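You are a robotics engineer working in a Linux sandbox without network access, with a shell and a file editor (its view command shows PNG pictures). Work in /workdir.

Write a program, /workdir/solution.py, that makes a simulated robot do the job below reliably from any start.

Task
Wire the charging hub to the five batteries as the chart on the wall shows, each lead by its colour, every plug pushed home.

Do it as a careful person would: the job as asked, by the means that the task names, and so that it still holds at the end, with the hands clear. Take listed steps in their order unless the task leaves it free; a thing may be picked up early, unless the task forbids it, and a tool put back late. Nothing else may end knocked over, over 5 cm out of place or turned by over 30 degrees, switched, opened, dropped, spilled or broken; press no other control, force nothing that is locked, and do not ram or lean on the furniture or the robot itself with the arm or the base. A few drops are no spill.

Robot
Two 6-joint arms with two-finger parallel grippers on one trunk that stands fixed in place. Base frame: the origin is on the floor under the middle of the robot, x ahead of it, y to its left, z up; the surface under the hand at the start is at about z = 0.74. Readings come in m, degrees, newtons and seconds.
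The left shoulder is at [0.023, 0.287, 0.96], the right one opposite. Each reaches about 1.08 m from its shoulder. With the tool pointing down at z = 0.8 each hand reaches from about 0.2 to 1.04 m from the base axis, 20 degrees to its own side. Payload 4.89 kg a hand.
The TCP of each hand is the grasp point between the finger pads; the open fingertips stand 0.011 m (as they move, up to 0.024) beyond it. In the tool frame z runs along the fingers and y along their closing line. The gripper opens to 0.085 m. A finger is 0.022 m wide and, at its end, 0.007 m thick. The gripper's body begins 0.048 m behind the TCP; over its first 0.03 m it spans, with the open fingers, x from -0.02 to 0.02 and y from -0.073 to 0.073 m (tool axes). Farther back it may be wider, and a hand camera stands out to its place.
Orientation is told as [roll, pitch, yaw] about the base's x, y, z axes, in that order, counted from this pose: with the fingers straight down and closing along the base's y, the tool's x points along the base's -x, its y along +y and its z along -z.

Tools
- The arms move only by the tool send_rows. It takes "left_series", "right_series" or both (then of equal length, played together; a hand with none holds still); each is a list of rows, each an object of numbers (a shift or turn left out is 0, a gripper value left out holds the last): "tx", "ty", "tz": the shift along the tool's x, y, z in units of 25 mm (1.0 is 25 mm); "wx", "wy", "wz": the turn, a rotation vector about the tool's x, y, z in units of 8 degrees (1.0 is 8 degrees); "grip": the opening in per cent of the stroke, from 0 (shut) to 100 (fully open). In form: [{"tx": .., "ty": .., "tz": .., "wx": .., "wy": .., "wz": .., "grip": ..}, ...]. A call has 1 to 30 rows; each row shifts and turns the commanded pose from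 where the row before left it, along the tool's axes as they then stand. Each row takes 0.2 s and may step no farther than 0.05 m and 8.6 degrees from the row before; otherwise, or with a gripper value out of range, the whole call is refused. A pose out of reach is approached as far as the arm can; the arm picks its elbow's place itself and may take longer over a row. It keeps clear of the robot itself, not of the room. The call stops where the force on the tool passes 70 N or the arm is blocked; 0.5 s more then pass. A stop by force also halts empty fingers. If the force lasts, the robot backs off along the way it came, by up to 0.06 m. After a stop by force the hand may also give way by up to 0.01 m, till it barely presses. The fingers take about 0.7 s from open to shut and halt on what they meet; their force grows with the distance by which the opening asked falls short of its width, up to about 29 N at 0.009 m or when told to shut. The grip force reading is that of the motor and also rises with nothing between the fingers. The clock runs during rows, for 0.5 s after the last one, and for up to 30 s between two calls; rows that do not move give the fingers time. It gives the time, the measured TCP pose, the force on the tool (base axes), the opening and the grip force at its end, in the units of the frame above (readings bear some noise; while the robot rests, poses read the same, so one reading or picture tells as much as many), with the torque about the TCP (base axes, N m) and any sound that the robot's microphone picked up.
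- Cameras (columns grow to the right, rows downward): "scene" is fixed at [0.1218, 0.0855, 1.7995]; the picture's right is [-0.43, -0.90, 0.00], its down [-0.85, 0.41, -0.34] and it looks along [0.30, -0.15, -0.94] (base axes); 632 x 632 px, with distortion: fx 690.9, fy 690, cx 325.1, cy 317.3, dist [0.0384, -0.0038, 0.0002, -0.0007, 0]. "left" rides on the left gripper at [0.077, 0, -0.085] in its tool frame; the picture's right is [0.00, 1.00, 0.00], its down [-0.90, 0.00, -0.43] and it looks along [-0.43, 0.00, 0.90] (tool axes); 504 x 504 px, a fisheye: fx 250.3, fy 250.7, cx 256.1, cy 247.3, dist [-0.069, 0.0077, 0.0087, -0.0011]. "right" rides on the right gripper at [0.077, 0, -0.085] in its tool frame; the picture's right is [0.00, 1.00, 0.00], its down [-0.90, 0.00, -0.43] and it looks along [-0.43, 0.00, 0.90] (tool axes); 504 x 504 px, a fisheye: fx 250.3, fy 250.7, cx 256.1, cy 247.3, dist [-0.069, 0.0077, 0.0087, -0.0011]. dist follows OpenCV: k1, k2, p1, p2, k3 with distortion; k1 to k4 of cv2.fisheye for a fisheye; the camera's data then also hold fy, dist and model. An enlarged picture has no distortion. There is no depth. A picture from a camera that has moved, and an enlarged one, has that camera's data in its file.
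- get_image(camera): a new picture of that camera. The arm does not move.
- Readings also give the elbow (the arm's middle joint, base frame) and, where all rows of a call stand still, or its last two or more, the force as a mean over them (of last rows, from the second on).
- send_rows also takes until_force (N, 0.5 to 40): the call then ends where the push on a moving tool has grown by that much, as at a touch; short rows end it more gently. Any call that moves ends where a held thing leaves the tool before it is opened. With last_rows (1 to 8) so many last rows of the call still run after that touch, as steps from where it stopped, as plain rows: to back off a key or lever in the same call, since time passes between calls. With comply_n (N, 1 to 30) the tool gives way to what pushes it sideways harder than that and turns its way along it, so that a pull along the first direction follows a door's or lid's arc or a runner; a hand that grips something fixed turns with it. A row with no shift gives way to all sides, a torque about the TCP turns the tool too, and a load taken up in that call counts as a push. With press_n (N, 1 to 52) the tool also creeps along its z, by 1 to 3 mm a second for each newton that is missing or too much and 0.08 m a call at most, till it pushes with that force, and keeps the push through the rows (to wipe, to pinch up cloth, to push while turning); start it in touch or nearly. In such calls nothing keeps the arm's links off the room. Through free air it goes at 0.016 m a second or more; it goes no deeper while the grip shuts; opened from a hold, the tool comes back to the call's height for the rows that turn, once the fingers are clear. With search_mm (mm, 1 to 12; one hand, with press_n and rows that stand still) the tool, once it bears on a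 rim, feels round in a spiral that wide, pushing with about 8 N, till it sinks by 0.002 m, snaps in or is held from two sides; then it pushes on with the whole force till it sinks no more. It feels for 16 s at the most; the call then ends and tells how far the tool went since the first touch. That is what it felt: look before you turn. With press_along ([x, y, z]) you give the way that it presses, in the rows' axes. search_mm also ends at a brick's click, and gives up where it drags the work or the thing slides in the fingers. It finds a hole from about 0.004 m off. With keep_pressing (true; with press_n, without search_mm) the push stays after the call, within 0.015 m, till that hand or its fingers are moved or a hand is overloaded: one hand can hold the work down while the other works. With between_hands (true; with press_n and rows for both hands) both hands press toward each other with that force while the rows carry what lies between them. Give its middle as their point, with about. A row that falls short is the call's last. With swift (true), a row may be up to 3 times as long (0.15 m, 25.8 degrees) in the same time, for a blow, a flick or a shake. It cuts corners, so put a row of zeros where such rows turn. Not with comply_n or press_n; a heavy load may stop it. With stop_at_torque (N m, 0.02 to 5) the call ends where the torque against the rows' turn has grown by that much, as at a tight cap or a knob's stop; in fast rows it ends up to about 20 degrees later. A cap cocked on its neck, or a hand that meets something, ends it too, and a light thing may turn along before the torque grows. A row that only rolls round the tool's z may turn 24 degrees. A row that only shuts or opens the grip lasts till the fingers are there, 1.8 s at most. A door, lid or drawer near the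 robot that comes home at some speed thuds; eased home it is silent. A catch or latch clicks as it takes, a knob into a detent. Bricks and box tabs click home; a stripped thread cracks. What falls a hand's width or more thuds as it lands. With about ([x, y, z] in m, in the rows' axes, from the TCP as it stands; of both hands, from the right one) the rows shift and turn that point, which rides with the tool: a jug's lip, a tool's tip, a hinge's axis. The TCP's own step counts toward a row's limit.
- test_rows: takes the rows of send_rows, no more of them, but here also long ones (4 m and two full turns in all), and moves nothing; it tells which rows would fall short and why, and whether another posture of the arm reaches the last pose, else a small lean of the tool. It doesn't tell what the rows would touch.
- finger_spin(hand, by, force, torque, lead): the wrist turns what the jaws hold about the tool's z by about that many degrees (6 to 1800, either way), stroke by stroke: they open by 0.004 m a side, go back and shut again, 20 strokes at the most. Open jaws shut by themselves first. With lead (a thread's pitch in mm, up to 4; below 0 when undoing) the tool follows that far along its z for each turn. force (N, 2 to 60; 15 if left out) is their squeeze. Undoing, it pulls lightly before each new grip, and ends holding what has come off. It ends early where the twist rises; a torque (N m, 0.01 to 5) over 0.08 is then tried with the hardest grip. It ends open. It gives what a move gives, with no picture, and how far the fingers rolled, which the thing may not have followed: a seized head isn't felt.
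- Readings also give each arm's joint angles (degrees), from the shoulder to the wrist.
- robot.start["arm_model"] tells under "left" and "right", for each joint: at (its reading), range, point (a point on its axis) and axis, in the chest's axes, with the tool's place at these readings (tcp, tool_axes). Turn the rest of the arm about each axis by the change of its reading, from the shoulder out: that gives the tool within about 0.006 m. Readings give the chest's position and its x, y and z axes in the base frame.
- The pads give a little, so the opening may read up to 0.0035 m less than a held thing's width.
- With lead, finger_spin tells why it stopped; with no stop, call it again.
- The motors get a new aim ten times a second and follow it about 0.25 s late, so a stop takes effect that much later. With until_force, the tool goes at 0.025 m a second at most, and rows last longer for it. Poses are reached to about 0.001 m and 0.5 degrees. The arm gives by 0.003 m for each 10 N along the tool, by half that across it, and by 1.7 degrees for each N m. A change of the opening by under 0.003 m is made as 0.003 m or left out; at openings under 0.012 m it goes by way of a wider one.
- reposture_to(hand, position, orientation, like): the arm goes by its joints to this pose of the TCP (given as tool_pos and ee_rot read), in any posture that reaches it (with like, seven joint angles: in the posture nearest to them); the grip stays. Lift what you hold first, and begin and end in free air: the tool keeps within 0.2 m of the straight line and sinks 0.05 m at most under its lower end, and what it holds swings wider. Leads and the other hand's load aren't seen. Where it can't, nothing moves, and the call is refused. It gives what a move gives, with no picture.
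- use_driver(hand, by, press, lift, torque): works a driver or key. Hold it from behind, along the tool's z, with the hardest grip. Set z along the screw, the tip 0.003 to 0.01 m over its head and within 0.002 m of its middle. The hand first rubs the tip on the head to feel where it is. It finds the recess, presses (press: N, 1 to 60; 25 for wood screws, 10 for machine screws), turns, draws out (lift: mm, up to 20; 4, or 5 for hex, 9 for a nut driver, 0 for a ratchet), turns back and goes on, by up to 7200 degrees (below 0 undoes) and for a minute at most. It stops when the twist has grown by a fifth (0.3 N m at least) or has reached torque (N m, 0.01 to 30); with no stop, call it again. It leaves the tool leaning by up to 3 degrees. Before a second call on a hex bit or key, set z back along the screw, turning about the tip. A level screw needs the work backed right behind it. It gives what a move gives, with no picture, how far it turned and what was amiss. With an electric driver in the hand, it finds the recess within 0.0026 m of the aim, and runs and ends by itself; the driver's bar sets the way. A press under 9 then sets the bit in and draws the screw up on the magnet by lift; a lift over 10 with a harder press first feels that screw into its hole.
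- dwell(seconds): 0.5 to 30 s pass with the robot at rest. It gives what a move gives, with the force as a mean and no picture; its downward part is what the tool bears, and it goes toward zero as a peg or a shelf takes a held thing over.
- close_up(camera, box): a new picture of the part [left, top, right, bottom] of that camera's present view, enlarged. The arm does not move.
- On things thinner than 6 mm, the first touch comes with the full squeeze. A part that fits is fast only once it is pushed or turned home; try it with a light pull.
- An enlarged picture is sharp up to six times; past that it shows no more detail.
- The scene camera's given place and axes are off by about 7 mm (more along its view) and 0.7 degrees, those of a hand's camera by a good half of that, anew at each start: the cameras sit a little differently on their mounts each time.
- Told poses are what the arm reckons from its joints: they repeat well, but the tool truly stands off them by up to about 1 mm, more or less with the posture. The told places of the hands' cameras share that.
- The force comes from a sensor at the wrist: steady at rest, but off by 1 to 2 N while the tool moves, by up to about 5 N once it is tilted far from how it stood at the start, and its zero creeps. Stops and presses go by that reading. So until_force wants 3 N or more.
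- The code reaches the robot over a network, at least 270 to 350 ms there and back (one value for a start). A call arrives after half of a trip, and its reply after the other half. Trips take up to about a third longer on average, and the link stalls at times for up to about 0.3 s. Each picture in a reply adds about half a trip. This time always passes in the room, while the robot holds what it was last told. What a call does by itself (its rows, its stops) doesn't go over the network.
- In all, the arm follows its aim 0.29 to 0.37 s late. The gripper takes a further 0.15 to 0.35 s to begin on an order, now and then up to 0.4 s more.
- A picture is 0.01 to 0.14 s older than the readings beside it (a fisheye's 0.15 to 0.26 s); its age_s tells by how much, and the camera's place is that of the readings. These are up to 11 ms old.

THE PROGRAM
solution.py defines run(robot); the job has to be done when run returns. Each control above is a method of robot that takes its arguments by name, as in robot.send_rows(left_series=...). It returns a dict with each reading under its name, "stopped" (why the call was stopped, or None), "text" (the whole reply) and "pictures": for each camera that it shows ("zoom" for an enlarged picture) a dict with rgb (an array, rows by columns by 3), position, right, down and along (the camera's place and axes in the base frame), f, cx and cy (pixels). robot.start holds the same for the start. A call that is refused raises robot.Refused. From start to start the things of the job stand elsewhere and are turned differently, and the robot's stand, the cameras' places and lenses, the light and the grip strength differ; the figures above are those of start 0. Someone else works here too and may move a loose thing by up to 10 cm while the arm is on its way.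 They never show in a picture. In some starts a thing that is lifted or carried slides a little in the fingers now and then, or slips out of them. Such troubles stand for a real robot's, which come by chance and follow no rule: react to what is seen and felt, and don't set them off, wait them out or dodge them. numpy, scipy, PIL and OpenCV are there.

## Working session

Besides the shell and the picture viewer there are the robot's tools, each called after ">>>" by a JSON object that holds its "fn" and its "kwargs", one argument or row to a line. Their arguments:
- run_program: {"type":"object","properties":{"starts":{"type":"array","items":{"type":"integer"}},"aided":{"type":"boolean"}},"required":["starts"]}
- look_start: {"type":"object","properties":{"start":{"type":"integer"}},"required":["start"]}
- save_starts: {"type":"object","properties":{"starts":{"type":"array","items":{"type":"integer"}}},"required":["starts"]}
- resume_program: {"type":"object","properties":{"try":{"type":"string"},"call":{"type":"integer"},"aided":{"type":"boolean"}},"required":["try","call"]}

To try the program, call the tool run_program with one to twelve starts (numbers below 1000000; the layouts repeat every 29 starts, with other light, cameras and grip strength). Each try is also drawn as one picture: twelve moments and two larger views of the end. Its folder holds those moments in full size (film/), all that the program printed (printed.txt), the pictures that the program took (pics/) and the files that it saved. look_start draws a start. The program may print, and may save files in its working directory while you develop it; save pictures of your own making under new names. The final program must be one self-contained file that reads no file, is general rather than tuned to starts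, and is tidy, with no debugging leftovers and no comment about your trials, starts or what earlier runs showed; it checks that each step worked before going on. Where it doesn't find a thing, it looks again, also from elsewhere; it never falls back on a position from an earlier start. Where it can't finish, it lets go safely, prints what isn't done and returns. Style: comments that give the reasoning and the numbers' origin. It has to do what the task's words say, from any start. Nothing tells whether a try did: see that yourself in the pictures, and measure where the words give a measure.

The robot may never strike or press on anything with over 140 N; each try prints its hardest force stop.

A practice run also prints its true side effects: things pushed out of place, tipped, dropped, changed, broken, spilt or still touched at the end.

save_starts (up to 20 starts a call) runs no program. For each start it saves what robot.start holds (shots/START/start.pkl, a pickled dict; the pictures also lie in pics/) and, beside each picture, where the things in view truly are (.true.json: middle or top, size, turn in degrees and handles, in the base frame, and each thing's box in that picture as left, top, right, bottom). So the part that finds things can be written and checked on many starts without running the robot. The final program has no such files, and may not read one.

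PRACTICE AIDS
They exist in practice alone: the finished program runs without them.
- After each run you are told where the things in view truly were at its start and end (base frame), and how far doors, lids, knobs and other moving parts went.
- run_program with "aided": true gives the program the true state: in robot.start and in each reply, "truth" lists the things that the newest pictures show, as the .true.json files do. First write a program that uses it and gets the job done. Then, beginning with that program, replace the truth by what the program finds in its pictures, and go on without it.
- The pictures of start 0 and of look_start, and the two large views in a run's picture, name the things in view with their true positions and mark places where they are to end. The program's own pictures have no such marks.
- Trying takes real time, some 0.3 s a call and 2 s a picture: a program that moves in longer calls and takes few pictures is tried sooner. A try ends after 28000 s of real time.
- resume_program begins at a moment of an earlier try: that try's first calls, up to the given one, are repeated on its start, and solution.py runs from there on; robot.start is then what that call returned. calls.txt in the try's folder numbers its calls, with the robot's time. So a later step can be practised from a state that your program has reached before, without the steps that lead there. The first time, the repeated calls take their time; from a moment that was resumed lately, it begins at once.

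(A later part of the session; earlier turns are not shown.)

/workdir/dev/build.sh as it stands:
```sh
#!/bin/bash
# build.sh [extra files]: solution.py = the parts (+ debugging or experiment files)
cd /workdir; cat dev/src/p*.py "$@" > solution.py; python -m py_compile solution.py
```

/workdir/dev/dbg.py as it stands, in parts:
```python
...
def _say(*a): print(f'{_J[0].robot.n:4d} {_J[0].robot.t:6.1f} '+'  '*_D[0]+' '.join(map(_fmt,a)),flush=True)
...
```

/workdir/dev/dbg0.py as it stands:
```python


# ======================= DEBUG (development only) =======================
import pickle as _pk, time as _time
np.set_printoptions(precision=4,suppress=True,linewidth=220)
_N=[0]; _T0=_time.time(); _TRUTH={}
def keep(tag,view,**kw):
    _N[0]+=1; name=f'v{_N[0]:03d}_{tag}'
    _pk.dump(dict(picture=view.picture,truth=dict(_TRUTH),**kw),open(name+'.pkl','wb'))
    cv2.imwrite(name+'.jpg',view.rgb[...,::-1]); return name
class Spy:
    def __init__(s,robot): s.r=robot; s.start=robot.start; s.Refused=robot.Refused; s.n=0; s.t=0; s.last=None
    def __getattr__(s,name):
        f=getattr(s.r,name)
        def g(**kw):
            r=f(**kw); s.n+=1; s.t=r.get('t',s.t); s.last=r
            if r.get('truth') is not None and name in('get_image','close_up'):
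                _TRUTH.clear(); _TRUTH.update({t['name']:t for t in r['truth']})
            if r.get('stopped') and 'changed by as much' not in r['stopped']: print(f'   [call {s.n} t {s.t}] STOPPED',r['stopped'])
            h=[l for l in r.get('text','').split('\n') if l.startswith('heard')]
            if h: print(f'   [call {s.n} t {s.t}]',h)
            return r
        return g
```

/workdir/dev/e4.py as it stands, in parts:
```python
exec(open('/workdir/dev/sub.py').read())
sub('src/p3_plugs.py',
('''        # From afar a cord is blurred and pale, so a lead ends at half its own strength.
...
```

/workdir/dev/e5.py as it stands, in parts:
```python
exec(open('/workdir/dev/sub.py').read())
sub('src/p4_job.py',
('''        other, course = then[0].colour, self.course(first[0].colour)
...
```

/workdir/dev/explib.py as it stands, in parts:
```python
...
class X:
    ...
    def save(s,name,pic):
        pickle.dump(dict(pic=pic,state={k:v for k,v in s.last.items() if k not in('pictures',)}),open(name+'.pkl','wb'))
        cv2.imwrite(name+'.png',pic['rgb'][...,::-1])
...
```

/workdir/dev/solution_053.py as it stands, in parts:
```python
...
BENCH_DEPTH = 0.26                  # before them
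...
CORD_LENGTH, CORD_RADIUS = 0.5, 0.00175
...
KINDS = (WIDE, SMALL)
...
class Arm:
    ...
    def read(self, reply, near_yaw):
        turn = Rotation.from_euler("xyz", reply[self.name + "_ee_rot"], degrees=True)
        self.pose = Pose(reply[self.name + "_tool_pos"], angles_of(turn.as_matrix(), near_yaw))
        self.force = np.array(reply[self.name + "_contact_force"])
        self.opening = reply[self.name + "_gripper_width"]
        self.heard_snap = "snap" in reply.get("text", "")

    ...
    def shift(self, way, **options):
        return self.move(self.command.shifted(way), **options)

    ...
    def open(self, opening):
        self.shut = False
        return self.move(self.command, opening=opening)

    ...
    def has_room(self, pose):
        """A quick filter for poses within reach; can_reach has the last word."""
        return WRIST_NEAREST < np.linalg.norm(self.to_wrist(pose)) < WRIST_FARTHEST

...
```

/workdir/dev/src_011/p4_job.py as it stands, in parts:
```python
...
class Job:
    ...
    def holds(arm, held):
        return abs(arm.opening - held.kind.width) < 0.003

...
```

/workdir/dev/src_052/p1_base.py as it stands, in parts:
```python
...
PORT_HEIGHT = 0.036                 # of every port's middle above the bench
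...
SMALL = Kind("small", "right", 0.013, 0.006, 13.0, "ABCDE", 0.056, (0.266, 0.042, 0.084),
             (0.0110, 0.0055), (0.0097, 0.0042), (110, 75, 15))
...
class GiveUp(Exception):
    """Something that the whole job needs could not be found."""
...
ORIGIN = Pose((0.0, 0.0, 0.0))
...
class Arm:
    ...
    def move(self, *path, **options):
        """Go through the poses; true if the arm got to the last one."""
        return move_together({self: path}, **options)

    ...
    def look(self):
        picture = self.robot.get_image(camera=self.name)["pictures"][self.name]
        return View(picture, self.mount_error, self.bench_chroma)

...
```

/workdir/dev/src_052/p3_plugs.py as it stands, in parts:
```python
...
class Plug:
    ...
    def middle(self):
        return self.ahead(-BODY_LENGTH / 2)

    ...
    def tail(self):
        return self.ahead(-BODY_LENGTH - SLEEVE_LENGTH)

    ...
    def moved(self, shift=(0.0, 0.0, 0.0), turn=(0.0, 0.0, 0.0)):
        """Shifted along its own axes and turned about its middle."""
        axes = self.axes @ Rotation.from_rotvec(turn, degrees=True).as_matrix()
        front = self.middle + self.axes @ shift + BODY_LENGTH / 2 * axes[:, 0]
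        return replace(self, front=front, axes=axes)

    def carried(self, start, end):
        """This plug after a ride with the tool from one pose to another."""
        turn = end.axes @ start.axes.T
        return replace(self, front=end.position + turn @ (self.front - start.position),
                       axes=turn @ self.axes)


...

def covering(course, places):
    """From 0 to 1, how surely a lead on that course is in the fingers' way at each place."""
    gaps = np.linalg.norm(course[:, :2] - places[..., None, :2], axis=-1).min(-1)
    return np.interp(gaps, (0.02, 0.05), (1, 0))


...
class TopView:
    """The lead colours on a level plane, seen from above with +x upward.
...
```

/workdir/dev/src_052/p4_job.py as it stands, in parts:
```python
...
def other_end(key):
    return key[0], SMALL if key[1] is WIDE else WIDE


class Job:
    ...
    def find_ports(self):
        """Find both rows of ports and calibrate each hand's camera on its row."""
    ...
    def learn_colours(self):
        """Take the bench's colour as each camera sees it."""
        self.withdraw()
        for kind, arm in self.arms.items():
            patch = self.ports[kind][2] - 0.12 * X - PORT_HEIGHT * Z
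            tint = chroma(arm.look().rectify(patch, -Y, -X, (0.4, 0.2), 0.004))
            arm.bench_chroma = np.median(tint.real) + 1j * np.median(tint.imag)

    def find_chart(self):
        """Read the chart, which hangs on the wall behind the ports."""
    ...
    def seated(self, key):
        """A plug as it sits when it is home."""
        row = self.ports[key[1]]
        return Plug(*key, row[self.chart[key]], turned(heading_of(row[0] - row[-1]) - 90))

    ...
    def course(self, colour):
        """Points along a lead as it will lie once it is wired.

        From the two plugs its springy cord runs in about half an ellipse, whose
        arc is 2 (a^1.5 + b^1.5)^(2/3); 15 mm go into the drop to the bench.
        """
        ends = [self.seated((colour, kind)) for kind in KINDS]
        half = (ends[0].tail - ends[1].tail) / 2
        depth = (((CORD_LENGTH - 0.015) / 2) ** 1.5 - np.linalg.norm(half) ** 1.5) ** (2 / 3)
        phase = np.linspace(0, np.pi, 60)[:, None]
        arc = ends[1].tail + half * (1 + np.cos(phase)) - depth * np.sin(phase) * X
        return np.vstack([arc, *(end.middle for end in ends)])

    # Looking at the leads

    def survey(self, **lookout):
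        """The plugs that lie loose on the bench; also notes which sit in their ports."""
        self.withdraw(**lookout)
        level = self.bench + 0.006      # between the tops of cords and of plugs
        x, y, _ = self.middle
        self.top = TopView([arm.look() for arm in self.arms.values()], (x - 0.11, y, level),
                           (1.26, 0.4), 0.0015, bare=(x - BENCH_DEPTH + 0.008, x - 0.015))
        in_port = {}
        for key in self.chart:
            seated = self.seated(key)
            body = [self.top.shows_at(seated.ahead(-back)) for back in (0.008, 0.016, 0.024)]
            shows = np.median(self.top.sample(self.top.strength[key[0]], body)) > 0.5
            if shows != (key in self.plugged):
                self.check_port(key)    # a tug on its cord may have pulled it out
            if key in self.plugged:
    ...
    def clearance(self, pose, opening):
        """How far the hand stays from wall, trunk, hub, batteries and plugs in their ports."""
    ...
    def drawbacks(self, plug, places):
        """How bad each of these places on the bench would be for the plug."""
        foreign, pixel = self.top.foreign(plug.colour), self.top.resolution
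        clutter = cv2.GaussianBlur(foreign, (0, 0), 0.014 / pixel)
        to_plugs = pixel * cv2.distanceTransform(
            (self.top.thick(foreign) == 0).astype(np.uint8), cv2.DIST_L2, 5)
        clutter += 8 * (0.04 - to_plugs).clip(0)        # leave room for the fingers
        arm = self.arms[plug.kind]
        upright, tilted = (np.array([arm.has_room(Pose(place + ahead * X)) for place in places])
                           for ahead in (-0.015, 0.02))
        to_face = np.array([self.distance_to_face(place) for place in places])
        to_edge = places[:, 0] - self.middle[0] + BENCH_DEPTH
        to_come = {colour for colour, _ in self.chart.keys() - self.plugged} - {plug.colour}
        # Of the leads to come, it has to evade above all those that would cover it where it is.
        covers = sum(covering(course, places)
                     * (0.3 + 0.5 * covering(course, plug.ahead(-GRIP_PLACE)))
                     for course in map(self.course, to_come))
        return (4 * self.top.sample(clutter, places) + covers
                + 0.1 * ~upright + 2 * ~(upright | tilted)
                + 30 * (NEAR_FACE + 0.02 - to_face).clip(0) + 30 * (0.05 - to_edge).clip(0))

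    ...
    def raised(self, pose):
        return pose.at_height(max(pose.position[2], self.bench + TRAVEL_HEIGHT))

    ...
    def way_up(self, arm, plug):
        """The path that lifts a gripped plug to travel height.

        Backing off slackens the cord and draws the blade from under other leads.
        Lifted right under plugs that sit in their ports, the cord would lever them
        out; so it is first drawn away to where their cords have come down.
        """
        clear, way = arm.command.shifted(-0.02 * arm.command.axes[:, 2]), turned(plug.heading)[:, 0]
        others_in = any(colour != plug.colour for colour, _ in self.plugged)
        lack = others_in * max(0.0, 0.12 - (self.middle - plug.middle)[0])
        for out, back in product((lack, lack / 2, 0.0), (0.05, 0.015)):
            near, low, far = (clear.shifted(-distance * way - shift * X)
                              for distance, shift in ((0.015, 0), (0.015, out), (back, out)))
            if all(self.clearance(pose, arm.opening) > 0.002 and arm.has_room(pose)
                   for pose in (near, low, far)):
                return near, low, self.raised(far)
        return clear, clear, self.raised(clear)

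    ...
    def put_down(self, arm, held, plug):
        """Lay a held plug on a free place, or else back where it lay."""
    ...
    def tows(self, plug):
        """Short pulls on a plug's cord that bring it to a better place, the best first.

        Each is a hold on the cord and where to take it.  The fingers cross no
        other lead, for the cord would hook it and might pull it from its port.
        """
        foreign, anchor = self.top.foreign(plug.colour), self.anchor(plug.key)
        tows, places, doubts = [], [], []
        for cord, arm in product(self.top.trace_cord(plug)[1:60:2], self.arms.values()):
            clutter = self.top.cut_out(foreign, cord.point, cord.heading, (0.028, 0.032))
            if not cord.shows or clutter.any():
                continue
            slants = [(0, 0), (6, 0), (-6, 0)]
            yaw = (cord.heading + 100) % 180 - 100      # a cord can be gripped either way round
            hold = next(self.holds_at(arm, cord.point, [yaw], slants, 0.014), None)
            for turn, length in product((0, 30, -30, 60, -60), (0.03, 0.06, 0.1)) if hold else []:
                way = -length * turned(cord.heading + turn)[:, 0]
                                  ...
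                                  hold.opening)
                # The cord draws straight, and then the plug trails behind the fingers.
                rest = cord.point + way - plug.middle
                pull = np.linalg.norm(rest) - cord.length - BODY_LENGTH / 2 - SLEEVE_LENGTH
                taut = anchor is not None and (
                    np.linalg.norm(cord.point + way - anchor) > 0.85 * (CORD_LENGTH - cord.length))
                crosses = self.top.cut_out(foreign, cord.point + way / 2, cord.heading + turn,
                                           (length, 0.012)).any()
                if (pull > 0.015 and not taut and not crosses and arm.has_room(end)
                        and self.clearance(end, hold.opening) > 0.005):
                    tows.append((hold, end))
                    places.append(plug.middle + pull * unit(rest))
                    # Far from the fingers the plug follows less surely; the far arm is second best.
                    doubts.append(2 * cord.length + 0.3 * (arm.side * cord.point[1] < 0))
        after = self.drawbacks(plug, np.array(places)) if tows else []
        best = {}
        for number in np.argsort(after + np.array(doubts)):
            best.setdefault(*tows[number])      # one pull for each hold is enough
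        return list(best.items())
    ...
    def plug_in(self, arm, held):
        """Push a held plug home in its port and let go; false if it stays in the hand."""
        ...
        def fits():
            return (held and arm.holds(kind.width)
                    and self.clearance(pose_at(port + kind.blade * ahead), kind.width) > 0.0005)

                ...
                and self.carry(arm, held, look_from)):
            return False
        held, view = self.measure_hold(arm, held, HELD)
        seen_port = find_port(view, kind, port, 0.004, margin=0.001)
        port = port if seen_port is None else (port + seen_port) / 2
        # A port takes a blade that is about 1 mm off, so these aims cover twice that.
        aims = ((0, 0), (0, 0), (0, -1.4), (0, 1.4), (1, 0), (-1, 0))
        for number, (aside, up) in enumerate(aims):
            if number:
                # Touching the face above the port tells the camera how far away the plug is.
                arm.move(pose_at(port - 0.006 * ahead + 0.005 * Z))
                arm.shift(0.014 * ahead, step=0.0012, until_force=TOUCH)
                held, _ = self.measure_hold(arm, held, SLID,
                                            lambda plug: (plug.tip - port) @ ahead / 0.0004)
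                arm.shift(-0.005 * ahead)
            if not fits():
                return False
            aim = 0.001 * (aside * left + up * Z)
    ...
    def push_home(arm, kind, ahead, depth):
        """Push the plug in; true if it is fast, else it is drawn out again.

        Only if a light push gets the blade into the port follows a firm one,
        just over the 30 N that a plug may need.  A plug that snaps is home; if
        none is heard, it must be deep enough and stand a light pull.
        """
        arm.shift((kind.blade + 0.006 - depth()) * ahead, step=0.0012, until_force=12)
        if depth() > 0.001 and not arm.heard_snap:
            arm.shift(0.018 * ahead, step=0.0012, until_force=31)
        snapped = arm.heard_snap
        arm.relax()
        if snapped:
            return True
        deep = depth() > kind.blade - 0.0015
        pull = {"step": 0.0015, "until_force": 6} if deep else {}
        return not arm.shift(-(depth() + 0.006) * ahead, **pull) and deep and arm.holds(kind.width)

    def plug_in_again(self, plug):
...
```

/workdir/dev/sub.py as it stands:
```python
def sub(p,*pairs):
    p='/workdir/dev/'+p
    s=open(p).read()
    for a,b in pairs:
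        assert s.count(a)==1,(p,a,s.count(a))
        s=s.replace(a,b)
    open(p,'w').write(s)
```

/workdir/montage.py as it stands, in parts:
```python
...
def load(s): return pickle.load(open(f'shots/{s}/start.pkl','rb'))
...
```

```bash
cd /workdir/dev; python - <<'E'
exec(open('/workdir/dev/sub.py').read())
sub('src/p4_job.py',
('''        """Push the plug in; true if it is fast, else it is drawn out again.

        Only if a light push gets the blade into the port follows a firm one,
        just over the 30 N that a plug may need.  A plug that snaps is home; if
        none is heard, it must be deep enough and stand a light pull.
        """''','''        """Push the plug in; true if it snaps home, else it is drawn out again.

        Only if a light push gets the blade into the port follows a firm one,
        just over the 30 N that a plug may need.  How deep the hand gets in that
        proves nothing, for the plug may slide between the fingers.
        """'''),
('''        if snapped:
            return True
        deep = depth() > kind.blade - 0.0015
        pull = {"step": 0.0015, "until_force": 6} if deep else {}
        return not arm.shift(-(depth() + 0.006) * ahead, **pull) and deep and arm.holds(kind.width)
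''','''        if not snapped:
            arm.shift(-(depth() + 0.006) * ahead)
        return snapped
'''),
('''            if number:
                # Touching the face''','''            if number and fits():
                # Touching the face'''),
('''        """Points along a lead as it will lie once it is wired.

        From the two plugs its springy cord runs in about half an ellipse, whose
        arc is 2 (a^1.5 + b^1.5)^(2/3); 15 mm go into the drop to the bench.
        """
        ends = [self.seated((colour, kind)) for kind in KINDS]
        half = (ends[0].tail - ends[1].tail) / 2
        depth = (((CORD_LENGTH - 0.015) / 2) ** 1.5 - np.linalg.norm(half) ** 1.5) ** (2 / 3)
''','''        """Points along a lead as it will lie once it is wired."""
        ends = [self.seated((colour, kind)) for kind in KINDS]
        half, depth = (ends[0].tail - ends[1].tail) / 2, loop_depth(ends[0].tail, ends[1].tail)
'''),
('''        return np.vstack([arc, *(end.middle for end in ends)])
''','''        return np.vstack([arc, *(end.middle for end in ends)])

    def leads_to_come(self, plug):
        """The colours of the other leads that are not wired yet."""
        return {colour for colour, _ in self.chart.keys() - self.plugged} - {plug.colour}

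    def room_behind(self, plug):
        """How far a plug may be drawn toward the robot.

        If its other end is plugged in, the cord's loop follows half as far.  That
        must stay 35 mm from the bench's edge, or it may sweep loose leads off.
        """
        if other_end(plug.key) not in self.plugged or not self.leads_to_come(plug):
            return np.inf
        anchor = self.anchor(plug.key)
        apex = (anchor[0] + plug.tail[0]) / 2 - loop_depth(anchor, plug.tail)
        return 2 * max(0.0, apex - (self.middle[0] - BENCH_DEPTH + 0.035))
'''),
('''        to_come = {colour for colour, _ in self.chart.keys() - self.plugged} - {plug.colour}
''',''),
('''for course in map(self.course, to_come))''','''for course in map(self.course, self.leads_to_come(plug)))'''),
('''        lack = others_in * max(0.0, 0.12 - (self.middle - plug.middle)[0])
''','''        room = self.room_behind(plug)
        lack = others_in * np.clip(0.12 - (self.middle - plug.middle)[0], 0.0, room)
'''),
('''            if all(self.clearance(pose, arm.opening) > 0.002 and arm.has_room(pose)
                   for pose in (near, low, far)):
''','''            if (back - 0.015) * way[0] <= room - out and all(
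                    self.clearance(pose, arm.opening) > 0.002 and arm.has_room(pose)
                    for pose in (near, low, far)):
'''),
)
sub('src/p3_plugs.py',
('''def covering(course, places):''','''def loop_depth(one, other):
    """How far a cord loops out between the tails of two plugs that point the same way.

    The springy cord runs in about half an ellipse, whose arc is
    2 (a^1.5 + b^1.5)^(2/3); 15 mm go into the drop to the bench.
    """
    half = np.linalg.norm(one - other) / 2
    return max(((CORD_LENGTH - 0.015) / 2) ** 1.5 - half ** 1.5, 0.0) ** (2 / 3)


def covering(course, places):'''))
E
cd /workdir; diff <(cat dev/src/p*.py) dev/solution_053.py | head -120
cat > dev/cleanstate.py <<'E'
# state of a clean run (ports, mount errors, chroma) from its saved pictures
import sys,glob,json,pickle,numpy as np
from PIL import Image
exec(''.join(open(f).read() for f in sorted(glob.glob('/workdir/dev/src/p*.py'))))
run,start=sys.argv[1],sys.argv[2]
def pic(f):
    j=json.load(open(f)); p={k:(np.array(v) if isinstance(v,list) and k!='dist' else v) for k,v in j.items()}
    p['rgb']=np.array(Image.open(f[:-4]+'png').convert('RGB')); return p
fs=sorted(glob.glob(f'/workdir/runs/{run}/pics/*.json'))[3:]
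st=pickle.load(open(f'/workdir/shots/{start}/start.pkl','rb'))
class R:
    start=st
    def get_image(s,camera): return {'pictures':{camera:pic(fs.pop(0))}}
    def close_up(s,camera,box): return {'pictures':{'zoom':pic(fs.pop(0))}}
def move_together(paths,*a,**k):
    for arm,p in paths.items(): arm.command=arm.pose=p[-1]
    return True
j=Job(R()); j.find_ports(); j.learn_colours(); j.find_chart()
S=dict(ports={k.name:p.tolist() for k,p in j.ports.items()},chart={(c,k.name):int(n) for (c,k),n in j.chart.items()},err=[a.mount_error.tolist() for a in j.arms.values()],chroma=[complex(a.bench_chroma) for a in j.arms.values()])
print(S); pickle.dump(S,open(f'/workdir/dev/state_{start}.pkl','wb'))
E
python dev/cleanstate.py 056_start229 229
```

```text
603,612d602
< def loop_depth(one, other):
<     """How far a cord loops out between the tails of two plugs that point the same way.
< 
<     The springy cord runs in about half an ellipse, whose arc is
<     2 (a^1.5 + b^1.5)^(2/3); 15 mm go into the drop to the bench.
<     """
<     half = np.linalg.norm(one - other) / 2
<     return max(((CORD_LENGTH - 0.015) / 2) ** 1.5 - half ** 1.5, 0.0) ** (2 / 3)
< 
< 
1026c1016,1020
<         """Points along a lead as it will lie once it is wired."""
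---
>         """Points along a lead as it will lie once it is wired.
> 
>         From the two plugs its springy cord runs in about half an ellipse, whose
>         arc is 2 (a^1.5 + b^1.5)^(2/3); 15 mm go into the drop to the bench.
>         """
1028c1022,1023
<         half, depth = (ends[0].tail - ends[1].tail) / 2, loop_depth(ends[0].tail, ends[1].tail)
---
>         half = (ends[0].tail - ends[1].tail) / 2
>         depth = (((CORD_LENGTH - 0.015) / 2) ** 1.5 - np.linalg.norm(half) ** 1.5) ** (2 / 3)
1033,1048d1027
<     def leads_to_come(self, plug):
<         """The colours of the other leads that are not wired yet."""
<         return {colour for colour, _ in self.chart.keys() - self.plugged} - {plug.colour}
< 
<     def room_behind(self, plug):
<         """How far a plug may be drawn toward the robot.
< 
<         If its other end is plugged in, the cord's loop follows half as far.  That
<         must stay 35 mm from the bench's edge, or it may sweep loose leads off.
<         """
<         if other_end(plug.key) not in self.plugged or not self.leads_to_come(plug):
<             return np.inf
<         anchor = self.anchor(plug.key)
<         apex = (anchor[0] + plug.tail[0]) / 2 - loop_depth(anchor, plug.tail)
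<         return 2 * max(0.0, apex - (self.middle[0] - BENCH_DEPTH + 0.035))
< 
1295a1275
>         to_come = {colour for colour, _ in self.chart.keys() - self.plugged} - {plug.colour}
1299c1279
<                      for course in map(self.course, self.leads_to_come(plug)))
---
>                      for course in map(self.course, to_come))
1441,1442c1421
<         room = self.room_behind(plug)
<         lack = others_in * np.clip(0.12 - (self.middle - plug.middle)[0], 0.0, room)
---
>         lack = others_in * max(0.0, 0.12 - (self.middle - plug.middle)[0])
1446,1448c1425,1426
<             if (back - 0.015) * way[0] <= room - out and all(
<                     self.clearance(pose, arm.opening) > 0.002 and arm.has_room(pose)
<                     for pose in (near, low, far)):
---
>             if all(self.clearance(pose, arm.opening) > 0.002 and arm.has_room(pose)
>                    for pose in (near, low, far)):
1678c1656
<             if number and fits():
---
>             if number:
1706c1684
<         """Push the plug in; true if it snaps home, else it is drawn out again.
---
>         """Push the plug in; true if it is fast, else it is drawn out again.
1709,1710c1687,1688
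<         just over the 30 N that a plug may need.  How deep the hand gets in that
<         proves nothing, for the plug may slide between the fingers.
---
>         just over the 30 N that a plug may need.  A plug that snaps is home; if
>         none is heard, it must be deep enough and stand a light pull.
1717,1719c1695,1699
<         if not snapped:
<             arm.shift(-(depth() + 0.006) * ahead)
<         return snapped
---
>         if snapped:
>             return True
>         deep = depth() > kind.blade - 0.0015
>         pull = {"step": 0.0015, "until_force": 6} if deep else {}
>         return not arm.shift(-(depth() + 0.006) * ahead, **pull) and deep and arm.holds(kind.width)
{'ports': {'wide': [[0.4917505445804998, 0.12057769760346906, 0.7769031646600552], [0.49152852761177773, 0.08257834618182504, 0.7769031646600552], [0.49130651064305564, 0.04457899476018101, 0.7769031646600552], [0.49108449367433354, 0.006579643338536986, 0.7769031646600552], [0.49086247670561145, -0.03141970808310704, 0.7769031646600552]], 'small': [[0.491103519971932, -0.1523517555401109, 0.7752816862057417], [0.4910730297995892, -0.20835174723965844, 0.7752816862057417], [0.4910425396272464, -0.26435173893920594, 0.7752816862057417], [0.4910120494549036, -0.32035173063875344, 0.7752816862057417], [0.4909815592825608, -0.37635172233830094, 0.7752816862057417]]}, 'chart': {('red', 'wide'): 0, ('blue', 'wide'): 1, ('yellow', 'wide'): 2, ('green', 'wide'): 3, ('orange', 'wide'): 4, ('blue', 'small'): 0, ('green', 'small'): 1, ('red', 'small'): 2, ('orange', 'small'): 3, ('yellow', 'small'): 4}, 'err': [[0.0031891691390619854, -0.0008968399882511532, -0.0017404012997286695, -0.006156657510971186, -0.004880766584016439, 0.010374909761182176], [0.0022173561249489147, 0.0032467537975899934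, -0.009613378640002598, -0.0006672552442546923, -0.0035553935077493083, -0.0002096135264227366]], 'chroma': [(0.024292945861816406-0.1498122215270996j), (0.046520233154296875-0.14058160781860352j)]}
```

```bash
cd /workdir; cat > dev/resume_clean.py <<'E'

# ---- resume hook for a clean run
_run2=run
def run(robot):
    S=_pk.load(open('/workdir/dev/state_229.pkl','rb'))
    OLD=__OLD__
    st=dict(_pk.load(open('/workdir/shots/229/start.pkl','rb')))
    r=robot.dwell(seconds=0.5); st.update({k:v for k,v in r.items() if k!='pictures'})
    st['pictures']={c:robot.get_image(camera=c)['pictures'][c] for c in('left','right')}
    class R:
        start=st; Refused=robot.Refused
        def __getattr__(s,n): return getattr(robot,n)
    KN={k.name:k for k in KINDS}
    def fp(j):
        j.ports={KN[k]:np.array(p) for k,p in S['ports'].items()}; j.middle=np.mean([p[2] for p in j.ports.values()],axis=0); j.bench=j.middle[2]-PORT_HEIGHT
        j.chart={(c,KN[k]):n for (c,k),n in S['chart'].items()}; j.plugged={k for k in j.chart if k[0]!='orange'}
        for arm,e,c in zip(j.arms.values(),S['err'],S['chroma']): arm.mount_error=np.array(e); arm.bench_chroma=c
    Job.find_ports=fp; Job.learn_colours=Job.find_chart=lambda j:None
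    def shot(tag):
        r=robot.get_image(camera='scene'); cv2.imwrite(f'scene_{tag}.png',r['pictures']['scene']['rgb'][...,::-1])
        r=robot.get_image(camera='left'); cv2.imwrite(f'left_{tag}.png',r['pictures']['left']['rgb'][...,::-1])
        print(tag,[(t['name'],t['centre']) for t in r.get('truth') or [] if t['name'].split()[0] in('orange','blue')])
    wu=Job.way_up; n=[0]
    def wu2(j,arm,plug):
        p=wu(j,arm,plug); _say('way_up room',float(j.room_behind(plug)),p); n[0]+=1
        if n[0]==1:
            shot('0')
            for i,q in enumerate(p): arm.move(q); shot(str(i+1))
            if OLD: robot.dwell(seconds=3); shot('4'); raise GiveUp('experiment over')
            return (p[-1],)
        return p
    Job.way_up=wu2
    if OLD: Job.room_behind=lambda j,p:np.inf
    _run2(R())
E
sed 's/__OLD__/True/' dev/resume_clean.py > dev/resume.py; dev/build.sh dev/dbg0.py dev/dbg.py dev/resume.py
```

```text
(no output)
```

>>> {"fn": "resume_program", "kwargs": {
  "try": "056_start229",
  "call": 211,
  "aided": true
}}

```text
start 229: the program ran to its end; ended at 438 s after 33 calls; force stops 0; side effects: ch orange lead b on the floor; picture: runs/058_start229/film.png
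truly, at the start (base frame, m): red lead middle [0.476, -0.175, 0.742]; red wide plug middle [0.476, 0.099, 0.744], turned 0.0 degrees; red small plug middle [0.476, -0.449, 0.744], turned -180.0 degrees; blue lead middle [0.273, -0.159, 0.742]; blue wide plug middle [0.255, 0.115, 0.744], turned 4.0 degrees; blue small plug middle [0.291, -0.431, 0.744], turned -176.0 degrees; yellow lead middle [0.405, -0.058, 0.742]; yellow wide plug middle [0.396, 0.216, 0.744], turned 2.0 degrees; yellow small plug middle [0.413, -0.331, 0.744], turned -178.0 degrees; green lead middle [0.367, -0.125, 0.742]; green wide plug middle [0.358, 0.15, 0.744], turned 2.0 degrees; green small plug middle [0.376, -0.398, 0.744], turned -178.0 degrees; orange lead middle [0.292, 0.011, 0.742]; orange wide plug middle [0.288, 0.286, 0.744], turned 1.0 degrees; orange small plug middle [0.296, -0.262, 0.744], turned -179.0 degrees
truly, at the end (base frame, m): red lead middle [0.379, -0.072, 0.752]; red wide plug middle [0.476, 0.121, 0.776], turned -90.0 degrees; red small plug middle [0.475, -0.265, 0.776], turned -90.0 degrees; blue lead middle [0.303, -0.063, 0.749]; blue wide plug middle [0.476, 0.083, 0.776], turned -90.0 degrees; blue small plug middle [0.348, -0.168, 0.747], turned -62.0 degrees; yellow lead middle [0.392, -0.163, 0.754]; yellow wide plug middle [0.477, 0.045, 0.776], turned -90.0 degrees; yellow small plug middle [0.475, -0.377, 0.776], turned -90.0 degrees; green lead middle [0.341, -0.1, 0.754]; green wide plug middle [0.476, 0.007, 0.776], turned -90.0 degrees; green small plug middle [0.475, -0.209, 0.776], turned -90.0 degrees; orange lead middle [0.186, 0.358, 0.013]
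home 7 steps 1 drags 0 tows 0 putdowns 0 asides 0 snaps 0 pops 0 failedmoves 0 real 859
Stopped early: experiment over.
Not done: the orange lead's wide plug is not home in its port.
Not done: the orange lead's small plug is not home in its port.
Not done: the blue lead's small plug is not home in its port.
```

```bash
cd /workdir; cut -c1-330 runs/058_start229/log.txt; python - <<'E'
from PIL import Image, ImageDraw
d='runs/058_start229/'
M=Image.new('RGB',(400*5,800))
for i in range(5):
    M.paste(Image.open(d+f'left_{i}.png').resize((400,400)),(400*i,0))
    M.paste(Image.open(d+f'scene_{i}.png').resize((400,400)),(400*i,400))
M.save('v/a.png')
E
sed 's/__OLD__/False/' dev/resume_clean.py > dev/resume.py; dev/build.sh dev/dbg0.py dev/dbg.py dev/resume.py
```

```text
   3    0.0 fit v003_check_port <blue small [ 472.6 -152.3  775.3] a[-0.  0. -0.]> 0.0000 moved [0. 0. 0.] err [ 3.6  6.7 25.3] true yaw 23.0000 tilt 95 (0.7420, 0.7580)
   3    0.0 fit v003_check_port <blue small [ 473.  -156.   775.3] a[14.  0.  0.]> 0.0000 moved [0. 0. 0.] err [ 4.1  2.5 25.3] true yaw 23.0000 tilt 95 (0.7420, 0.7580)
   3    0.0 fit v003_check_port <blue small [ 473.1 -148.7  775.3] a[-14.   0.  -0.]> 0.0000 moved [0. 0. 0.] err [ 4.1 10.8 25.3] true yaw 23.0000 tilt 95 (0.7420, 0.7580)
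   3    0.0 fit v003_check_port <blue small [ 474.4 -159.4  775.3] a[28.  0.  0.]> 0.0000 moved [0. 0. 0.] err [ 5.6 -1.3 25.3] true yaw 23.0000 tilt 95 (0.7420, 0.7580)
   3    0.0 fit v003_check_port <blue small [ 474.4 -145.3  775.3] a[-28.   0.  -0.]> 0.0000 moved [0. 0. 0.] err [ 5.6 14.6 25.3] true yaw 23.0000 tilt 95 (0.7420, 0.7580)
   3    0.0 survey v003 real 708 oW(-202,284,87) oS(-197,-262,-87) bS(-21,-156,27) 
   3    0.0 next_lead -> (<blue small [ 470.1 -156.   746.1] a[27.  0.  0.]>)
   3    0.0 move_aside <blue small [ 470.1 -156.   746.1] a[27.  0.  0.]>
   6  395.1   loose v004_examine <blue small [ 471.  -156.3  744.7] a[24.4 -1.   4.1]> 0.8200 err [ 2.2  1.9 -5.4] true yaw 23.0000 tilt 95 (0.7420, 0.7580)
   9  401.6   touch_down -> 0.0005 right <[ 458.4 -162.   768.4] [24.4  0.  20. ]>
  10  403.2   light -> 0.0128 asked 0.0132 force 0.1000
  11  404.9   close -> 0.0128 36.1000 z 3.9000
  11  404.9   way_up room inf (<[ 438.3 -170.8  786.9] [24.5  0.1 20.1]>, <[ 338.4 -170.8  786.9] [24.5  0.1 20.1]>, <[ 338.4 -170.8  865.1] [24.5  0.1 20.1]>)
0 [('blue lead', [0.349, -0.067, 0.752]), ('blue wide plug', [0.476, 0.083, 0.776]), ('blue small plug', [0.466, -0.158, 0.745]), ('orange lead', [0.289, 0.011, 0.742]), ('orange wide plug', [0.288, 0.286, 0.744]), ('orange small plug', [0.295, -0.262, 0.744])]
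1 [('blue lead', [0.343, -0.07, 0.754]), ('blue wide plug', [0.476, 0.083, 0.776]), ('blue small plug', [0.447, -0.168, 0.764]), ('orange lead', [0.289, 0.011, 0.742]), ('orange wide plug', [0.288, 0.286, 0.744]), ('orange small plug', [0.295, -0.262, 0.744])]
2 [('blue lead', [0.302, -0.063, 0.752]), ('blue wide plug', [0.476, 0.083, 0.776]), ('blue small plug', [0.347, -0.167, 0.764]), ('orange lead', [0.186, 0.358, 0.013]), ('orange wide plug', [-0.011, 0.2, 0.051]), ('orange small plug', [0.271, 0.594, 0.004])]
3 [('blue lead', [0.311, -0.072, 0.772]), ('blue wide plug', [0.476, 0.083, 0.776]), ('blue small plug', [0.347, -0.167, 0.843]), ('orange lead', [0.186, 0.358, 0.013]), ('orange small plug', [0.271, 0.594, 0.004])]
4 [('blue lead', [0.311, -0.072, 0.772]), ('blue wide plug', [0.476, 0.083, 0.776]), ('blue small plug', [0.347, -0.167, 0.843]), ('orange lead', [0.186, 0.358, 0.013]), ('orange small plug', [0.271, 0.594, 0.004])]
Stopped early: experiment over.
Not done: the orange lead's wide plug is not home in its port.
Not done: the orange lead's small plug is not home in its port.
Not done: the blue lead's small plug is not home in its port.
```

View /workdir/v/a.png

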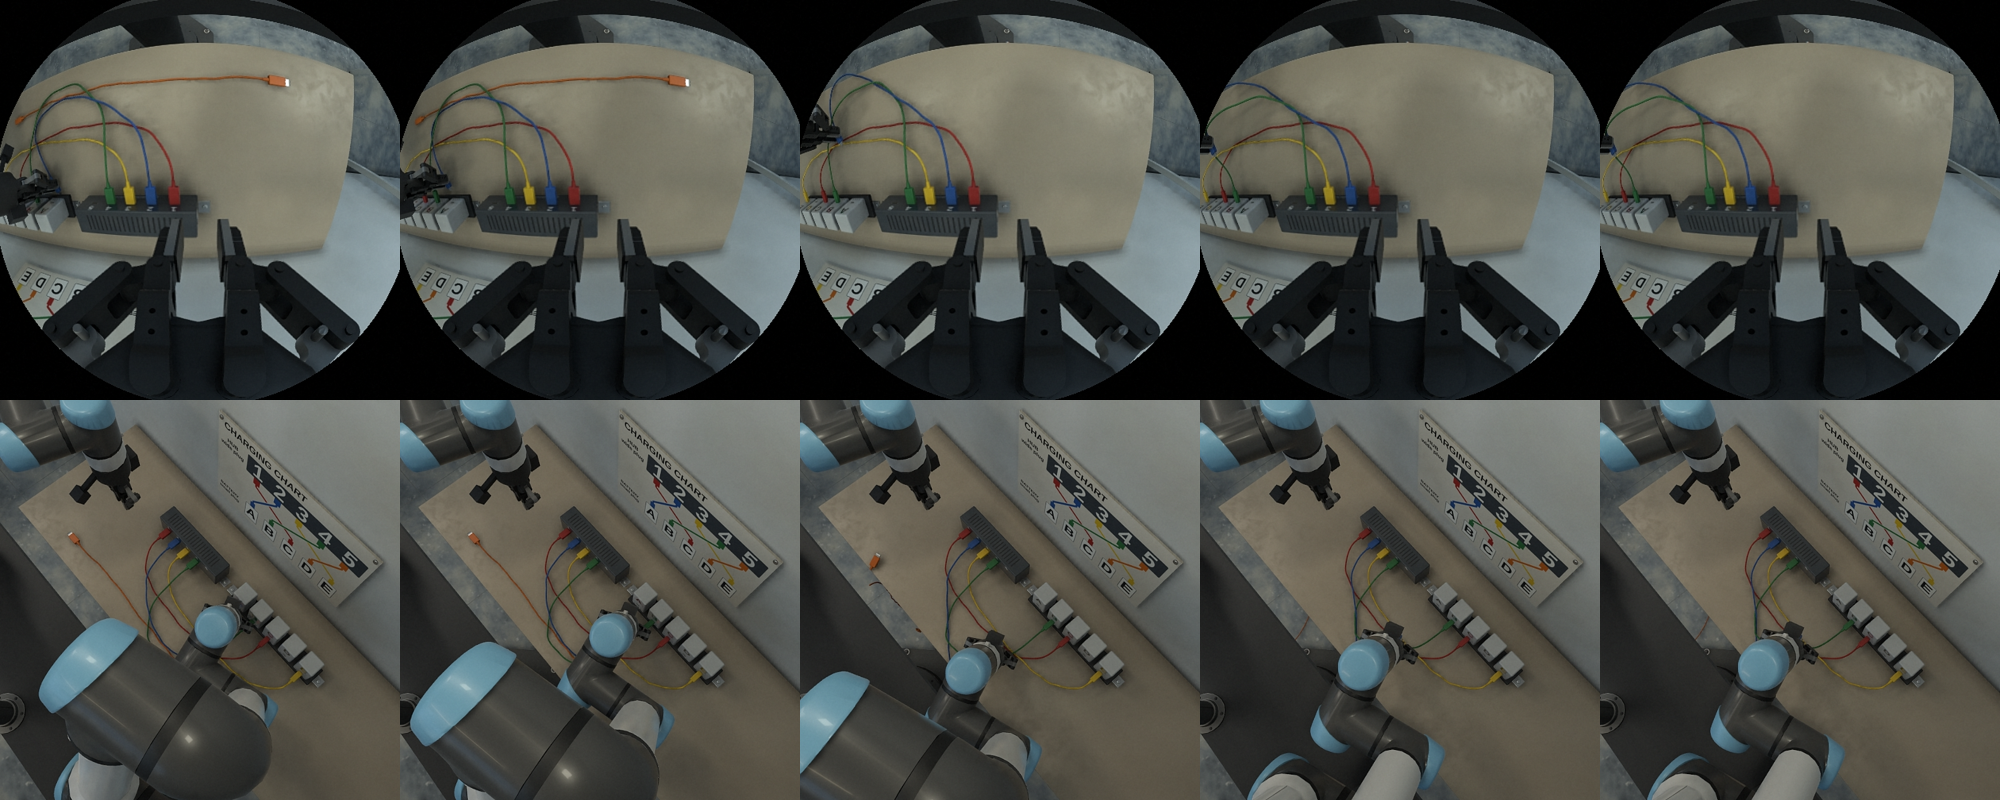

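>>> {"fn": "resume_program", "kwargs": {
  "try": "056_start229",
  "call": 211,
  "aided": true
}}

```text
start 229: the program ran to its end; ended at 569 s after 106 calls; force stops 0; side effects: none; picture: runs/059_start229/film.png
truly, at the start (base frame, m): red lead middle [0.476, -0.175, 0.742]; red wide plug middle [0.476, 0.099, 0.744], turned 0.0 degrees; red small plug middle [0.476, -0.449, 0.744], turned -180.0 degrees; blue lead middle [0.273, -0.159, 0.742]; blue wide plug middle [0.255, 0.115, 0.744], turned 4.0 degrees; blue small plug middle [0.291, -0.431, 0.744], turned -176.0 degrees; yellow lead middle [0.405, -0.058, 0.742]; yellow wide plug middle [0.396, 0.216, 0.744], turned 2.0 degrees; yellow small plug middle [0.413, -0.331, 0.744], turned -178.0 degrees; green lead middle [0.367, -0.125, 0.742]; green wide plug middle [0.358, 0.15, 0.744], turned 2.0 degrees; green small plug middle [0.376, -0.398, 0.744], turned -178.0 degrees; orange lead middle [0.292, 0.011, 0.742]; orange wide plug middle [0.288, 0.286, 0.744], turned 1.0 degrees; orange small plug middle [0.296, -0.262, 0.744], turned -179.0 degrees
truly, at the end (base frame, m): red lead middle [0.379, -0.073, 0.752]; red wide plug middle [0.476, 0.121, 0.776], turned -90.0 degrees; red small plug middle [0.475, -0.265, 0.776], turned -90.0 degrees; blue lead middle [0.345, -0.044, 0.754]; blue wide plug middle [0.476, 0.083, 0.776], turned -90.0 degrees; blue small plug middle [0.475, -0.153, 0.776], turned -90.0 degrees; yellow lead middle [0.391, -0.164, 0.754]; yellow wide plug middle [0.477, 0.045, 0.776], turned -90.0 degrees; yellow small plug middle [0.475, -0.377, 0.776], turned -90.0 degrees; green lead middle [0.342, -0.111, 0.754]; green wide plug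 middle [0.476, 0.007, 0.776], turned -90.0 degrees; green small plug middle [0.475, -0.209, 0.776], turned -90.0 degrees; orange lead middle [0.35, -0.184, 0.754]; orange wide plug middle [0.477, -0.031, 0.776], turned -90.0 degrees; orange small plug middle [0.475, -0.321, 0.776], turned -90.0 degrees
home 10 steps 4 drags 0 tows 0 putdowns 1 asides 1 snaps 3 pops 0 failedmoves 0 real 377
```

```bash
cd /workdir; cut -c1-200 runs/059_start229/log.txt | sed -n 6,32p; cd dev; python - <<'E'
exec(open('/workdir/dev/sub.py').read())
sub('src/p4_job.py',
('''        tows, places, doubts = [], [], []
''','''        room = self.room_behind(plug) + 0.03        # the shortest pull is always allowed
        tows, places, doubts = [], [], []
'''),
('''                if (pull > 0.015 and not taut and not crosses and arm.has_room(end)
                        and self.clearance(end, hold.opening) > 0.005):
''','''                if (pull > 0.015 and not taut and not crosses and -way[0] <= room
                        and arm.has_room(end) and self.clearance(end, hold.opening) > 0.005):
'''))
E
cd /workdir; python - <<'E'
s=open('dev/resume_clean.py').read().replace('__OLD__','False')
s=s.replace("    Job.find_ports=fp; Job.learn_colours=Job.find_chart=lambda j:None\n","""    def fc(j):
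        key=('blue',SMALL); j.plugged.discard(key); arm=j.arms[SMALL]; arm.shut=True
        plug=j.seated(key).moved(-(0.012+SMALL.blade)*X); held=plug.carried(arm.pose,ORIGIN)
        j.top=TopView([a.look() for a in j.arms.values()],(j.middle[0]-0.11,j.middle[1],j.bench+0.006),(1.26,0.4),0.0015)
        j.carry=lambda *a:True
        ok=j.plug_in(arm,held); del j.carry
        if not ok:
            arm.move(j.raised(arm.command)); j.put_down(arm,held,plug.moved((-0.07,0,-0.03)))
    Job.find_ports=fp; Job.learn_colours=lambda j:None; Job.find_chart=fc
""").replace("    Job.way_up=wu2\n","")
open('dev/resume.py','w').write(s)
E
dev/build.sh dev/dbg0.py dev/dbg.py dev/resume.py
```

```text
   3    0.0 survey v003 real 14 oW(-202,284,87) oS(-197,-262,-87) bS(-21,-156,27) 
   3    0.0 next_lead -> (<blue small [ 470.  -156.   746.1] a[27.  0.  0.]>)
   3    0.0 move_aside <blue small [ 470.  -156.   746.1] a[27.  0.  0.]>
   6  395.1   loose v004_examine <blue small [ 470.9 -156.4  744.7] a[24.6 -1.1  5. ]> 0.8200 err [ 2.   1.8 -5.5] true yaw 23.0000 tilt 95 (0.7420, 0.7580)
   9  401.3   touch_down -> -0.0004 right <[ 458.2 -162.2  768.4] [24.6  0.  20. ]>
  10  402.9   light -> 0.0132 asked 0.0132 force 0.4000
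  11  404.8   close -> 0.0128 36.1000 z 3.9000
  11  404.8   way_up room 0.0126 (<[ 438.2 -171.8  786.8] [24.4  0.1 20.1]>, <[ 425.5 -171.8  786.8] [24.4  0.1 20.1]>, <[ 425.5 -171.8  865.1] [24.4  0.1 20.1]>)
0 [('blue lead', [0.349, -0.067, 0.752]), ('blue wide plug', [0.476, 0.083, 0.776]), ('blue small plug', [0.467, -0.159, 0.75]), ('orange lead', [0.289, 0.011, 0.742]), ('orange wide plug', [0.288, 0.
1 [('blue lead', [0.344, -0.07, 0.753]), ('blue wide plug', [0.476, 0.083, 0.776]), ('blue small plug', [0.447, -0.167, 0.769]), ('orange lead', [0.289, 0.011, 0.742]), ('orange wide plug', [0.288, 0.
2 [('blue lead', [0.34, -0.071, 0.753]), ('blue wide plug', [0.476, 0.083, 0.776]), ('blue small plug', [0.434, -0.168, 0.769]), ('orange lead', [0.289, 0.011, 0.742]), ('orange wide plug', [0.288, 0.
3 [('blue lead', [0.342, -0.068, 0.772]), ('blue wide plug', [0.476, 0.083, 0.776]), ('blue small plug', [0.434, -0.167, 0.847]), ('orange lead', [0.289, 0.011, 0.742]), ('orange wide plug', [0.288, 0
  15  415.1   put_down right <blue small [  5.5  -0.  -26.8] a[  0.   -0.6 -15.1]> <blue small [ 470.9 -156.4  744.7] a[24.6 -1.1  5. ]>
  18  428.9     carry -> True <[ 349.1 -338.   787.1] [-103.7    0.    15.1]>
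  21  435.8   put_down -> None
  21  435.8 move_aside -> True
  24  440.0 survey v006 real 129 oW(-202,284,87) oS(-198,-262,-87) bS(-145,-348,-99) 
  24  440.0 next_lead -> (<blue small [ 345.9 -348.1  746.1] a[-99.   0.  -0.]>)
  24  440.0 pick_up (<blue small [ 345.9 -348.1  746.1] a[-99.   0.  -0.]>)
  27  446.5   loose v007_examine <blue small [ 346.4 -347.7  744.5] a[-100.5   -0.1    0.2]> 0.8700 err [-0.2  1.2  0.5] true yaw -100.0000 tilt 90 (0.7400, 0.7490)
  30  452.8   touch_down -> 0.0001 right <[ 347.5 -341.8  764.1] [-100.5    0.     0. ]>
  31  454.2   light -> 0.0128 asked 0.0130 force 0.1000
  32  455.8   close -> 0.0128 36.8000 z 0.2000
  32  455.8   way_up room 0.1067 (<[ 350.5 -326.9  784.3] [-100.4    0.2   -0. ]>, <[ 350.5 -326.9  784.3] [-100.4    0.2   -0. ]>, <[ 356.8 -292.5  865.1] [-100.4    0.2   -0. ]>)
  33  457.6 pick_up -> ((right, <blue small [  6.3  -0.  -19.8] a[ 0.  -0.1  0.2]>, <blue small [ 346.4 -347.7  744.5] a[-100.5   -0.1    0.2]>))
  33  457.6 plug_in right <blue small [  6.3  -0.  -19.8] a[ 0.  -0.1  0.2]>
  36  464.7   carry -> True <[ 451.9 -152.4  795.1] [-0.   0.1 -0.2]>
```

>>> {"fn": "resume_program", "kwargs": {
  "try": "056_start229",
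  "call": 202,
  "aided": true
}}

```text
start 229: the program ran to its end; ended at 501 s after 81 calls; force stops 0; side effects: none; picture: runs/060_start229/film.png
truly, at the start (base frame, m): red lead middle [0.476, -0.175, 0.742]; red wide plug middle [0.476, 0.099, 0.744], turned 0.0 degrees; red small plug middle [0.476, -0.449, 0.744], turned -180.0 degrees; blue lead middle [0.273, -0.159, 0.742]; blue wide plug middle [0.255, 0.115, 0.744], turned 4.0 degrees; blue small plug middle [0.291, -0.431, 0.744], turned -176.0 degrees; yellow lead middle [0.405, -0.058, 0.742]; yellow wide plug middle [0.396, 0.216, 0.744], turned 2.0 degrees; yellow small plug middle [0.413, -0.331, 0.744], turned -178.0 degrees; green lead middle [0.367, -0.125, 0.742]; green wide plug middle [0.358, 0.15, 0.744], turned 2.0 degrees; green small plug middle [0.376, -0.398, 0.744], turned -178.0 degrees; orange lead middle [0.292, 0.011, 0.742]; orange wide plug middle [0.288, 0.286, 0.744], turned 1.0 degrees; orange small plug middle [0.296, -0.262, 0.744], turned -179.0 degrees
truly, at the end (base frame, m): red lead middle [0.379, -0.073, 0.752]; red wide plug middle [0.476, 0.121, 0.776], turned -90.0 degrees; red small plug middle [0.475, -0.265, 0.776], turned -90.0 degrees; blue lead middle [0.344, -0.042, 0.754]; blue wide plug middle [0.476, 0.083, 0.776], turned -90.0 degrees; blue small plug middle [0.475, -0.153, 0.776], turned -90.0 degrees; yellow lead middle [0.391, -0.164, 0.754]; yellow wide plug middle [0.477, 0.045, 0.776], turned -90.0 degrees; yellow small plug middle [0.475, -0.377, 0.776], turned -90.0 degrees; green lead middle [0.342, -0.11, 0.754]; green wide plug middle [0.476, 0.007, 0.776], turned -90.0 degrees; green small plug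 middle [0.475, -0.209, 0.776], turned -90.0 degrees; orange lead middle [0.35, -0.184, 0.755]; orange wide plug middle [0.477, -0.031, 0.776], turned -90.0 degrees; orange small plug middle [0.475, -0.321, 0.776], turned -90.0 degrees
home 10 steps 2 drags 0 tows 0 putdowns 0 asides 0 snaps 3 pops 0 failedmoves 0 real 783
```

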